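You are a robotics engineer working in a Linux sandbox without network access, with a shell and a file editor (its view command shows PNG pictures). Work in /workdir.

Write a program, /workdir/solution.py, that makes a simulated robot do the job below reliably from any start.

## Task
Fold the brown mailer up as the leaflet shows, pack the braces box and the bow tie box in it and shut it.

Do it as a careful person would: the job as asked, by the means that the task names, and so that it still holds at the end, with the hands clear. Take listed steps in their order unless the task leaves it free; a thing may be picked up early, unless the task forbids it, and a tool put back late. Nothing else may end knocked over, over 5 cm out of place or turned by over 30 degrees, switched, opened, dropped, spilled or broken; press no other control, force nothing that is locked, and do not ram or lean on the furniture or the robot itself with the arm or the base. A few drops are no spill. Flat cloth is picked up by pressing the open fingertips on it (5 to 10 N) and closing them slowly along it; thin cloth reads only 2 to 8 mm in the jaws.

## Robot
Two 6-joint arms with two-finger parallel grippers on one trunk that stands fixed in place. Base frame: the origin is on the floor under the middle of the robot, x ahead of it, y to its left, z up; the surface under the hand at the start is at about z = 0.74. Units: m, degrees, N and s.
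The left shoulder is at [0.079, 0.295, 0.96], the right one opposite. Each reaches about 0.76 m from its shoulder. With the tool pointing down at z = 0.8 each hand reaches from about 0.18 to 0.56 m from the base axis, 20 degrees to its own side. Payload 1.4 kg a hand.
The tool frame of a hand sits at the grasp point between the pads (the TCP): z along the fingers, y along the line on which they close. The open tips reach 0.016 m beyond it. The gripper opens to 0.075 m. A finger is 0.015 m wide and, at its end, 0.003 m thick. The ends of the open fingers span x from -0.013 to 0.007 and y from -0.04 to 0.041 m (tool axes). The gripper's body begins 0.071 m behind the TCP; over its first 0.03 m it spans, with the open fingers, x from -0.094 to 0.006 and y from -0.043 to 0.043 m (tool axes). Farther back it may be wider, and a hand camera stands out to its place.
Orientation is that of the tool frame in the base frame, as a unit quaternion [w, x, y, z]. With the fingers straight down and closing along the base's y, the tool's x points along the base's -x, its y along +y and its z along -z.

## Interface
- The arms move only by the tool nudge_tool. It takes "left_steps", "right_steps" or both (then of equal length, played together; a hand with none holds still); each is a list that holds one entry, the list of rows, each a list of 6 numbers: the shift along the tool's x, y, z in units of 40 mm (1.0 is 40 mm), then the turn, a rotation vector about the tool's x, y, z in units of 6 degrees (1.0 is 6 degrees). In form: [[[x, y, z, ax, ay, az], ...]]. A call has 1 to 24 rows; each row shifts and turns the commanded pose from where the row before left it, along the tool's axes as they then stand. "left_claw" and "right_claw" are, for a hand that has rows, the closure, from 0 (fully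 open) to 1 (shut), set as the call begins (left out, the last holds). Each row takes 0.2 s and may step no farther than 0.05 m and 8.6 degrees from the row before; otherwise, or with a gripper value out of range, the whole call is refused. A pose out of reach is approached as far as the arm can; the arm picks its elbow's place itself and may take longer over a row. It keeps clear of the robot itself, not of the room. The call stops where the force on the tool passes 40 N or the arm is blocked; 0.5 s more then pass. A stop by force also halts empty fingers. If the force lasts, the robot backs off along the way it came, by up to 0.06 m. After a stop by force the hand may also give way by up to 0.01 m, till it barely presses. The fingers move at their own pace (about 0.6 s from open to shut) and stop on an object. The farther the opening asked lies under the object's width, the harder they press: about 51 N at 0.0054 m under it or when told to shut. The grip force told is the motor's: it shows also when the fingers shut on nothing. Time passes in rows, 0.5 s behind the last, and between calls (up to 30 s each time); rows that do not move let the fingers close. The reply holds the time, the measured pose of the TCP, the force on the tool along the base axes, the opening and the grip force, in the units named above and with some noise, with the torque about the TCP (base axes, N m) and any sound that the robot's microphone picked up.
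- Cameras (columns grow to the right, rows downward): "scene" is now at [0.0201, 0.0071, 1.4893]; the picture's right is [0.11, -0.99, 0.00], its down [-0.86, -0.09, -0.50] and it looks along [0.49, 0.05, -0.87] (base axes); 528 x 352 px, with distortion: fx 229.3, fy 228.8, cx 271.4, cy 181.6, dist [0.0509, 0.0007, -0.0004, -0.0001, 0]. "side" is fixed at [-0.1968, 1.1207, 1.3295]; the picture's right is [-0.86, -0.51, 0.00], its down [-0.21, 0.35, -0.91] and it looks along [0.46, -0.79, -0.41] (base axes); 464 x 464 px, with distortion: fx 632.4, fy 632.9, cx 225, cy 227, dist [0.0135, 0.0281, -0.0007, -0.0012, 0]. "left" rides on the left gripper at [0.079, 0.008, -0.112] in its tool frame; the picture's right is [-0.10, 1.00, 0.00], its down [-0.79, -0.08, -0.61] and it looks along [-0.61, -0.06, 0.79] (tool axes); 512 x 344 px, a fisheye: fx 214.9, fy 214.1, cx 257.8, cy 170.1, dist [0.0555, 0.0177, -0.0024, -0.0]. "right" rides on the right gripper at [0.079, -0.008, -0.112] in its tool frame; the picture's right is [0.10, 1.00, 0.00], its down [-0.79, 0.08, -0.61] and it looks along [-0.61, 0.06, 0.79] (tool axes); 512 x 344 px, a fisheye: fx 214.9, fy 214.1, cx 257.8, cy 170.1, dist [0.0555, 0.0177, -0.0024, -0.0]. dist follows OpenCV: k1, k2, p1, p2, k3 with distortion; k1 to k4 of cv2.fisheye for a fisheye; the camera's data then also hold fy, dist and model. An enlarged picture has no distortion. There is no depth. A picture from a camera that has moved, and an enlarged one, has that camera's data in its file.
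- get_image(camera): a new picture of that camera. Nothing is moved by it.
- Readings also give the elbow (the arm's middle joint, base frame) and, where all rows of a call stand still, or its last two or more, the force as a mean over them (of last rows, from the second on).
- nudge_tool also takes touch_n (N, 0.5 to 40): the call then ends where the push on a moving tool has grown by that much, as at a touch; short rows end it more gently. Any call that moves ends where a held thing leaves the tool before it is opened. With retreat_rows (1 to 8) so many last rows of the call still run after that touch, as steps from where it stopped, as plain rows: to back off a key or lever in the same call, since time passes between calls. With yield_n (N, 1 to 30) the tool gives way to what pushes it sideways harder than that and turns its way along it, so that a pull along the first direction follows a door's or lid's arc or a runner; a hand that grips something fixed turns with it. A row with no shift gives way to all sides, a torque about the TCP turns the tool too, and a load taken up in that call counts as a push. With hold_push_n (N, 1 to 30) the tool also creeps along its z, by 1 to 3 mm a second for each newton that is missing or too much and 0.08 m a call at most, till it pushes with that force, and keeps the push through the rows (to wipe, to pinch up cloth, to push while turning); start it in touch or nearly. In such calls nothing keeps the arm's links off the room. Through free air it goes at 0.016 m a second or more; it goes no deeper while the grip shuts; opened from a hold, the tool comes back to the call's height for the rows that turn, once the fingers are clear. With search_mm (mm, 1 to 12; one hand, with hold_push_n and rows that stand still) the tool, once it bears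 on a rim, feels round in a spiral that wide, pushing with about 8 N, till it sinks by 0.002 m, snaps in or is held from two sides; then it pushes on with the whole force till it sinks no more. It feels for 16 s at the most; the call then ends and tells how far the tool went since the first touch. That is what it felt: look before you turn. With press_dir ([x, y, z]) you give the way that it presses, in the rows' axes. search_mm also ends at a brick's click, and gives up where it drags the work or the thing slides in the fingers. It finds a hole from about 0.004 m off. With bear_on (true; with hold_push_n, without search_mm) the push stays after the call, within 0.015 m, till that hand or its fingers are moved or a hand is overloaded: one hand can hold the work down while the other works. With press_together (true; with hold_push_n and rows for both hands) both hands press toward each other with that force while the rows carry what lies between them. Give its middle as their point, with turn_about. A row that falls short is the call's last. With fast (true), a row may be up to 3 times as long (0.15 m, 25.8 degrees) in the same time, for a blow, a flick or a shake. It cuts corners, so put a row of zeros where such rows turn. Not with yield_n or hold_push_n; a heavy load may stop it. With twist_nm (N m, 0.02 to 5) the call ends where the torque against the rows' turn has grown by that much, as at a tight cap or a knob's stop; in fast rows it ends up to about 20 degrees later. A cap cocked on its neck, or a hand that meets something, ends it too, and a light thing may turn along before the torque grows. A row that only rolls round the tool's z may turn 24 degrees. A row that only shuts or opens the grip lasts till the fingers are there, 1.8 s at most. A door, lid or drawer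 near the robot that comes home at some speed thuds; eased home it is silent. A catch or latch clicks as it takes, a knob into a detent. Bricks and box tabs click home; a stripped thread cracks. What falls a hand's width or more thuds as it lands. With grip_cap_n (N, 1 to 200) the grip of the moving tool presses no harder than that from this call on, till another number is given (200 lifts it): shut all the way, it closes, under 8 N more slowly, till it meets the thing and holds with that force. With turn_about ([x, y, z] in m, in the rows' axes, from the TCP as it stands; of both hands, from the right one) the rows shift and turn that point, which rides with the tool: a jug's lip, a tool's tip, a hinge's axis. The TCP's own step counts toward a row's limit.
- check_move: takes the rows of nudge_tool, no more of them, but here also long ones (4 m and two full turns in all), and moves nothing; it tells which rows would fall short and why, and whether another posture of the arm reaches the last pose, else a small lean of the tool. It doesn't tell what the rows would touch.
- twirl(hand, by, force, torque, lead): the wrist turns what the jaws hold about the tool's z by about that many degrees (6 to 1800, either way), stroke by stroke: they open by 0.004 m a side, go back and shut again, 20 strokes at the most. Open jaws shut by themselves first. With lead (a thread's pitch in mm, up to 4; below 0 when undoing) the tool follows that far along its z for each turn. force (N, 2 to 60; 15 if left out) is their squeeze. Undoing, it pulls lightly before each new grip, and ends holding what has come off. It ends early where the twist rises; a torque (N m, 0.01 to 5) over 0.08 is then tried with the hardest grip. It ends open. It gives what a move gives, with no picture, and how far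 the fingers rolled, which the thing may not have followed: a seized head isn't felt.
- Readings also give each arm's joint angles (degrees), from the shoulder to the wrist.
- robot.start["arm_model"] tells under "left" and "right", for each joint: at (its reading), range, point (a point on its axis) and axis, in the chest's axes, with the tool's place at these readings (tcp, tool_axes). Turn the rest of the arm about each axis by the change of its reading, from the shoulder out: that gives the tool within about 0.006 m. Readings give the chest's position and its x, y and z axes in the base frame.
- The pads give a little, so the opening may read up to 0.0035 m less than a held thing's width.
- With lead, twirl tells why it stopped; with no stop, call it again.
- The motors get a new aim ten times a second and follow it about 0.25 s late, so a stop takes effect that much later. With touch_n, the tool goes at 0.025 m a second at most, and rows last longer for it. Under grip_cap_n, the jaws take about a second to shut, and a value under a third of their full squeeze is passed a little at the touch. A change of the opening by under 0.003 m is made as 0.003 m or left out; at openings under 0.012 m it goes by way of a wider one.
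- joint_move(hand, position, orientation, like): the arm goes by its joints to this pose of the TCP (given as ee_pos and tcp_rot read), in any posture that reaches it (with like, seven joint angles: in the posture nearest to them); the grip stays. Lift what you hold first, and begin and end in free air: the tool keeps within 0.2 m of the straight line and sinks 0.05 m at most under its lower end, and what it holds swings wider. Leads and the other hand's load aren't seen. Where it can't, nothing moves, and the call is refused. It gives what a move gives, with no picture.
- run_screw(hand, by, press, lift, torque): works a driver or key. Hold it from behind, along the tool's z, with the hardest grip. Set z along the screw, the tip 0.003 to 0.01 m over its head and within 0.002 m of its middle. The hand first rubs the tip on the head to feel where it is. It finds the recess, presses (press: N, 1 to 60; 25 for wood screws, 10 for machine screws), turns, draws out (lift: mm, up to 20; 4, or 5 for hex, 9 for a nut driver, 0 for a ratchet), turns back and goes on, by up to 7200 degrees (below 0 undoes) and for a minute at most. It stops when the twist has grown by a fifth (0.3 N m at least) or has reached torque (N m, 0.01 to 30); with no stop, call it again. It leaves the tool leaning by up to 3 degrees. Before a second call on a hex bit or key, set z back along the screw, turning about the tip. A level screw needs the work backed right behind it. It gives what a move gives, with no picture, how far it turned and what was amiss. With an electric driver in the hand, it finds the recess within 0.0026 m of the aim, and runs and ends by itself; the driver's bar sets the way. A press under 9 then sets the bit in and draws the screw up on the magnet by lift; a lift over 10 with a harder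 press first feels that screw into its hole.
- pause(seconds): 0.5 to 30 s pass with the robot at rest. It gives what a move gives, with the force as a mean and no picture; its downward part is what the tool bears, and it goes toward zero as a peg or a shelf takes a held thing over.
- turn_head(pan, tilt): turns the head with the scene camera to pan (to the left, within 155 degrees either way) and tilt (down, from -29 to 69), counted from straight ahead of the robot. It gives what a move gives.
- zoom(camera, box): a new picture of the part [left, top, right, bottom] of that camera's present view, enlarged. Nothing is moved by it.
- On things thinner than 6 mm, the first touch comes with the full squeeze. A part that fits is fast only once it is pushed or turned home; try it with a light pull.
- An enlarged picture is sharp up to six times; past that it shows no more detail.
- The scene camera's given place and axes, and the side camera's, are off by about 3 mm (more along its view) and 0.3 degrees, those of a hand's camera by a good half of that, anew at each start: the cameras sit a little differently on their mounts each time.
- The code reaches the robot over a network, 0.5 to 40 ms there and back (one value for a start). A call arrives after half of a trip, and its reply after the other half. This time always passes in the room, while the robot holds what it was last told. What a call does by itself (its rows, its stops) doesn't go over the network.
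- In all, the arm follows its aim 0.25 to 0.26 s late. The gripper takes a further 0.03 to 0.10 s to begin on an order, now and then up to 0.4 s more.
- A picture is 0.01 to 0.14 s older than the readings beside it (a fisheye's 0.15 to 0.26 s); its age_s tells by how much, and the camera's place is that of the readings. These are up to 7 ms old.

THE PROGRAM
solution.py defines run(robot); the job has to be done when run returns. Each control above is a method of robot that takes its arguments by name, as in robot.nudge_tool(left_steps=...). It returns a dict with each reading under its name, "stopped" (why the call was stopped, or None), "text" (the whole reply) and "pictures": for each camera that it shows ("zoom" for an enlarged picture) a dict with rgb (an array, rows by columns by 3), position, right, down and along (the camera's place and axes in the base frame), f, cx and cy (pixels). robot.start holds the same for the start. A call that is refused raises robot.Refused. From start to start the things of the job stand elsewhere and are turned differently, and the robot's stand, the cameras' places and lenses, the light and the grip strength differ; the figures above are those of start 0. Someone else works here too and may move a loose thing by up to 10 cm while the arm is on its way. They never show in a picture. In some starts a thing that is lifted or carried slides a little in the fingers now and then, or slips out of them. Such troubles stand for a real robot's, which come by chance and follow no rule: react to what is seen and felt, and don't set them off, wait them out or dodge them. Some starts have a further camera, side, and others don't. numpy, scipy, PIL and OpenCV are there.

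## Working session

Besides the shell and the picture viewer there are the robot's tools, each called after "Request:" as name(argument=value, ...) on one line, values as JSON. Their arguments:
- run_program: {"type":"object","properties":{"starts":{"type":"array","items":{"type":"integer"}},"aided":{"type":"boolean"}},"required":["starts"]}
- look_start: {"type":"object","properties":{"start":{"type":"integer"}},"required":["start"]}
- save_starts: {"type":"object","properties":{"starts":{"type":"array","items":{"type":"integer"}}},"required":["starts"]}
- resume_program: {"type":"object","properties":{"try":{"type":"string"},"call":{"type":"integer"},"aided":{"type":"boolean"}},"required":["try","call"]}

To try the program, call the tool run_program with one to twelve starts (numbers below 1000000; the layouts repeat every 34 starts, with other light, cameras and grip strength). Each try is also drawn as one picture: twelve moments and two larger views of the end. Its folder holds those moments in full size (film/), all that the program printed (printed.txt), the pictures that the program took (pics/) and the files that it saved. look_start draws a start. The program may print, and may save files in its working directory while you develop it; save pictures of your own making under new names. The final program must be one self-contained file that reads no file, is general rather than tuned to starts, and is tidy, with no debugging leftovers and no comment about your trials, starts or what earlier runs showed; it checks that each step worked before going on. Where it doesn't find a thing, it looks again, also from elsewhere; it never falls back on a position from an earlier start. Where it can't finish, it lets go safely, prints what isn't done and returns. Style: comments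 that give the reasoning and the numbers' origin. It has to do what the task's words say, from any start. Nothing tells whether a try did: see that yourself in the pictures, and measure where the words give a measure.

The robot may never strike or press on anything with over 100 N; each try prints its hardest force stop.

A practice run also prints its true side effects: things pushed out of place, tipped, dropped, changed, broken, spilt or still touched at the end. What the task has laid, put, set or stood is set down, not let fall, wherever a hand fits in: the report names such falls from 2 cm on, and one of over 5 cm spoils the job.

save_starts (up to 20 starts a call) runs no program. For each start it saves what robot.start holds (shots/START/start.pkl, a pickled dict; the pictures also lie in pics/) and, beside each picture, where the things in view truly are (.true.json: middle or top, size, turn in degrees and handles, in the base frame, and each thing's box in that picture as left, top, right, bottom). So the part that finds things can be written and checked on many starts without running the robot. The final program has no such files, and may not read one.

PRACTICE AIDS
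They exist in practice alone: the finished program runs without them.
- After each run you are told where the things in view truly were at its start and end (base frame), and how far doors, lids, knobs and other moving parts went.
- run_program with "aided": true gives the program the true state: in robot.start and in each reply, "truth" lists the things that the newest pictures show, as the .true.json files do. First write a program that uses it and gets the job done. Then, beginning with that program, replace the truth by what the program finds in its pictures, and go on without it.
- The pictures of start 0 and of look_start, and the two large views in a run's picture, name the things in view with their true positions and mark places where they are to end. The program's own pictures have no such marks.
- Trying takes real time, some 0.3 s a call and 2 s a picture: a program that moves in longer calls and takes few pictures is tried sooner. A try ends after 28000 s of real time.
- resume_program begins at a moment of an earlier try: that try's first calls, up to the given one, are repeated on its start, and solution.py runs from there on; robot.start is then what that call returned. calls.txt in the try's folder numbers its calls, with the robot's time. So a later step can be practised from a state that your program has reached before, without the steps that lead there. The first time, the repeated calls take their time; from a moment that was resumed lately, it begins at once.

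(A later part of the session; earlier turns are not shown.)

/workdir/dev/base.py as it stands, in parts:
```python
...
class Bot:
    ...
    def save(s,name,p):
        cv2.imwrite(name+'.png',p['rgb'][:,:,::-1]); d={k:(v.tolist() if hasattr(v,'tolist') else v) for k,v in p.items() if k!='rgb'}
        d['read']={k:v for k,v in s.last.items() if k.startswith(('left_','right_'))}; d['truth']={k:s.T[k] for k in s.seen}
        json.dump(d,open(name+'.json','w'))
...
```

```bash
cd /workdir && cmp solution.py cand_144.py && python3 - <<'E'
import glob,re
from PIL import Image, ImageDraw
ims=[]
for d in sorted(glob.glob('runs/144_start*'))+sorted(glob.glob('runs/145_start*')):
    f=sorted(glob.glob(d+'/pics/*zoom*.png'))[-1]
    im=Image.open(f).convert('RGB'); w,h=im.size
    im=im.crop((int(w*.3),int(h*.35),int(w*.7),int(h*.85))).resize((250,210),Image.LANCZOS).point(lambda v:int(255*(v/255)**0.75)); ImageDraw.Draw(im).text((4,4),d[-3:],fill=(255,255,0)); ims.append(im)
M=Image.new('RGB',(1500,840))
for k,i in enumerate(ims): M.paste(i,((k%6)*250,(k//6)*210))
M.save('dev/final_145.png'); print(len(ims))
E
```

```text
22
```

View /workdir/dev/final_145.png

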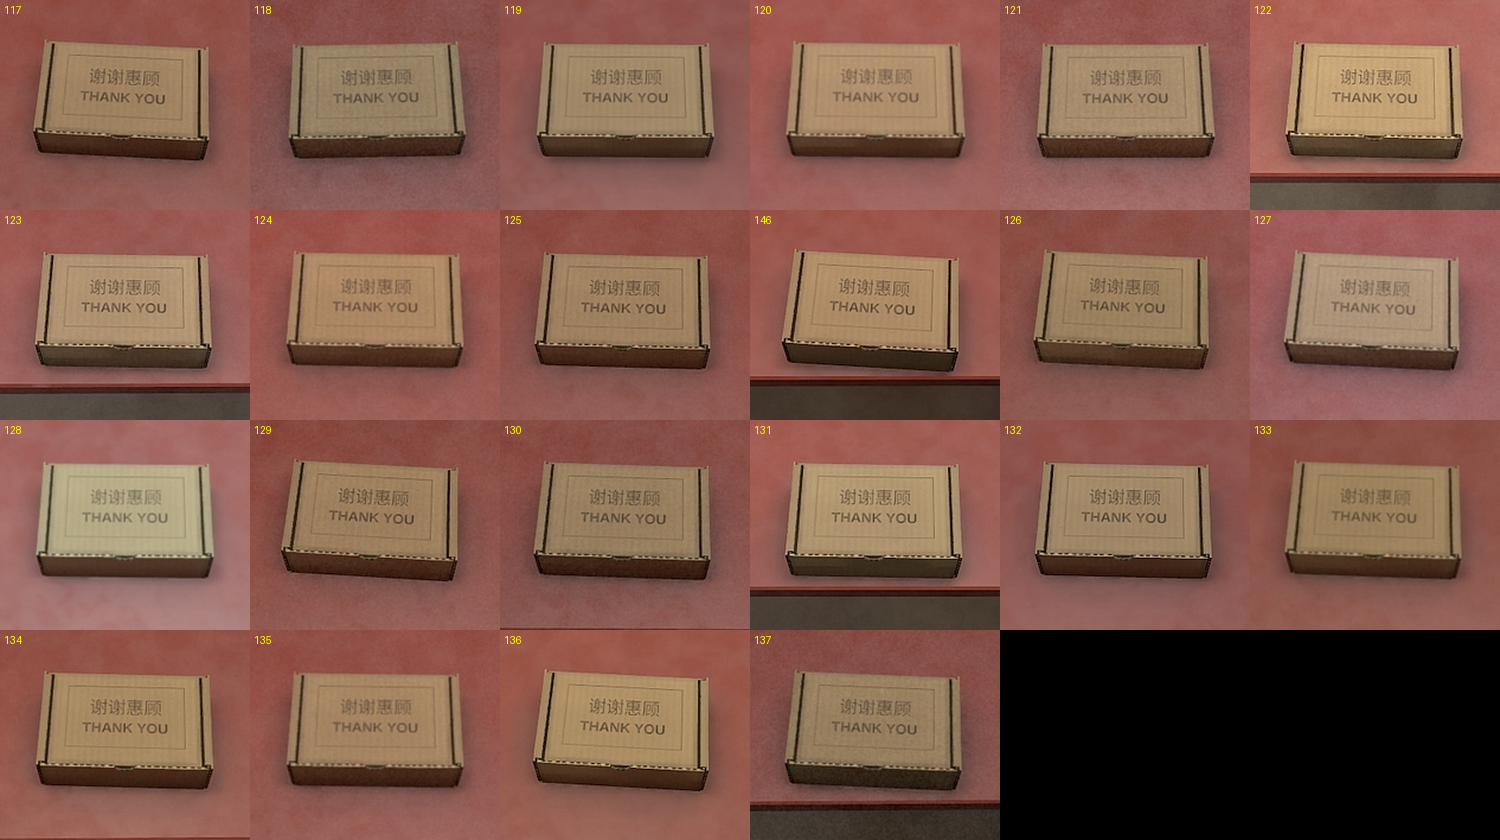

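```bash
cd /workdir && python3 - <<'E'
import glob
from PIL import Image
fs=sorted(glob.glob('runs/145_start132/pics/*zoom*.png'))[-5:]
M=Image.new('RGB',(1500,330))
for k,f in enumerate(fs):
    im=Image.open(f).convert('RGB'); w,h=im.size
    M.paste(im.crop((int(w*.3),int(h*.2),int(w*.7),int(h*.85))).resize((300,330),Image.LANCZOS).point(lambda v:int(255*(v/255)**0.7)),(300*k,0))
M.save('dev/f132.png')
E
cmp solution.py cand_144.py && cmp solution.py runs/145_start137/solution.py && echo "final = tried file"; grep -n -i -E "truth|open\(|pickle|/workdir|debug|trial|imwrite|sys\.path" solution.py; grep -n "^import\|^from" solution.py
```

```text
final = tried file
15:import re
16:from contextlib import suppress
17:from itertools import product
19:import cv2
20:import numpy as np
21:from scipy.ndimage import map_coordinates
22:from scipy.optimize import least_squares, minimize
23:from scipy.spatial.transform import Rotation
```

View /workdir/dev/f132.png

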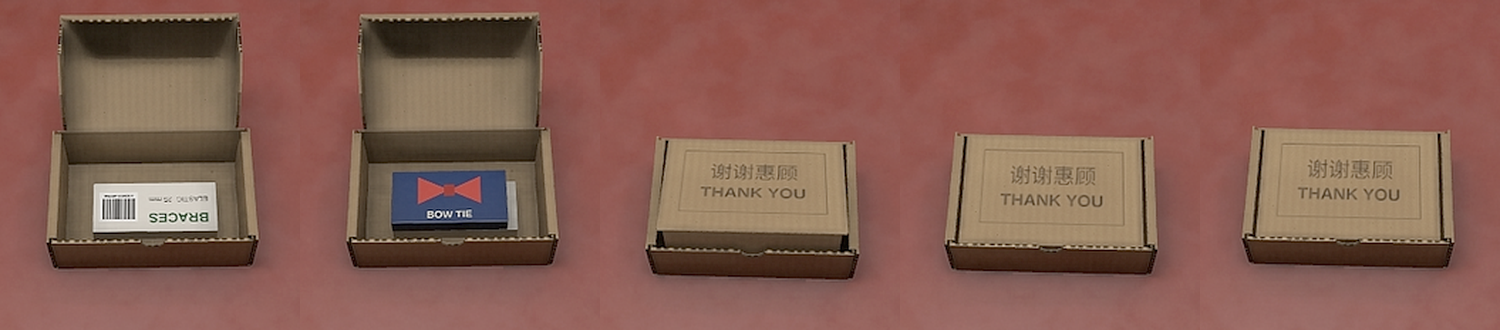

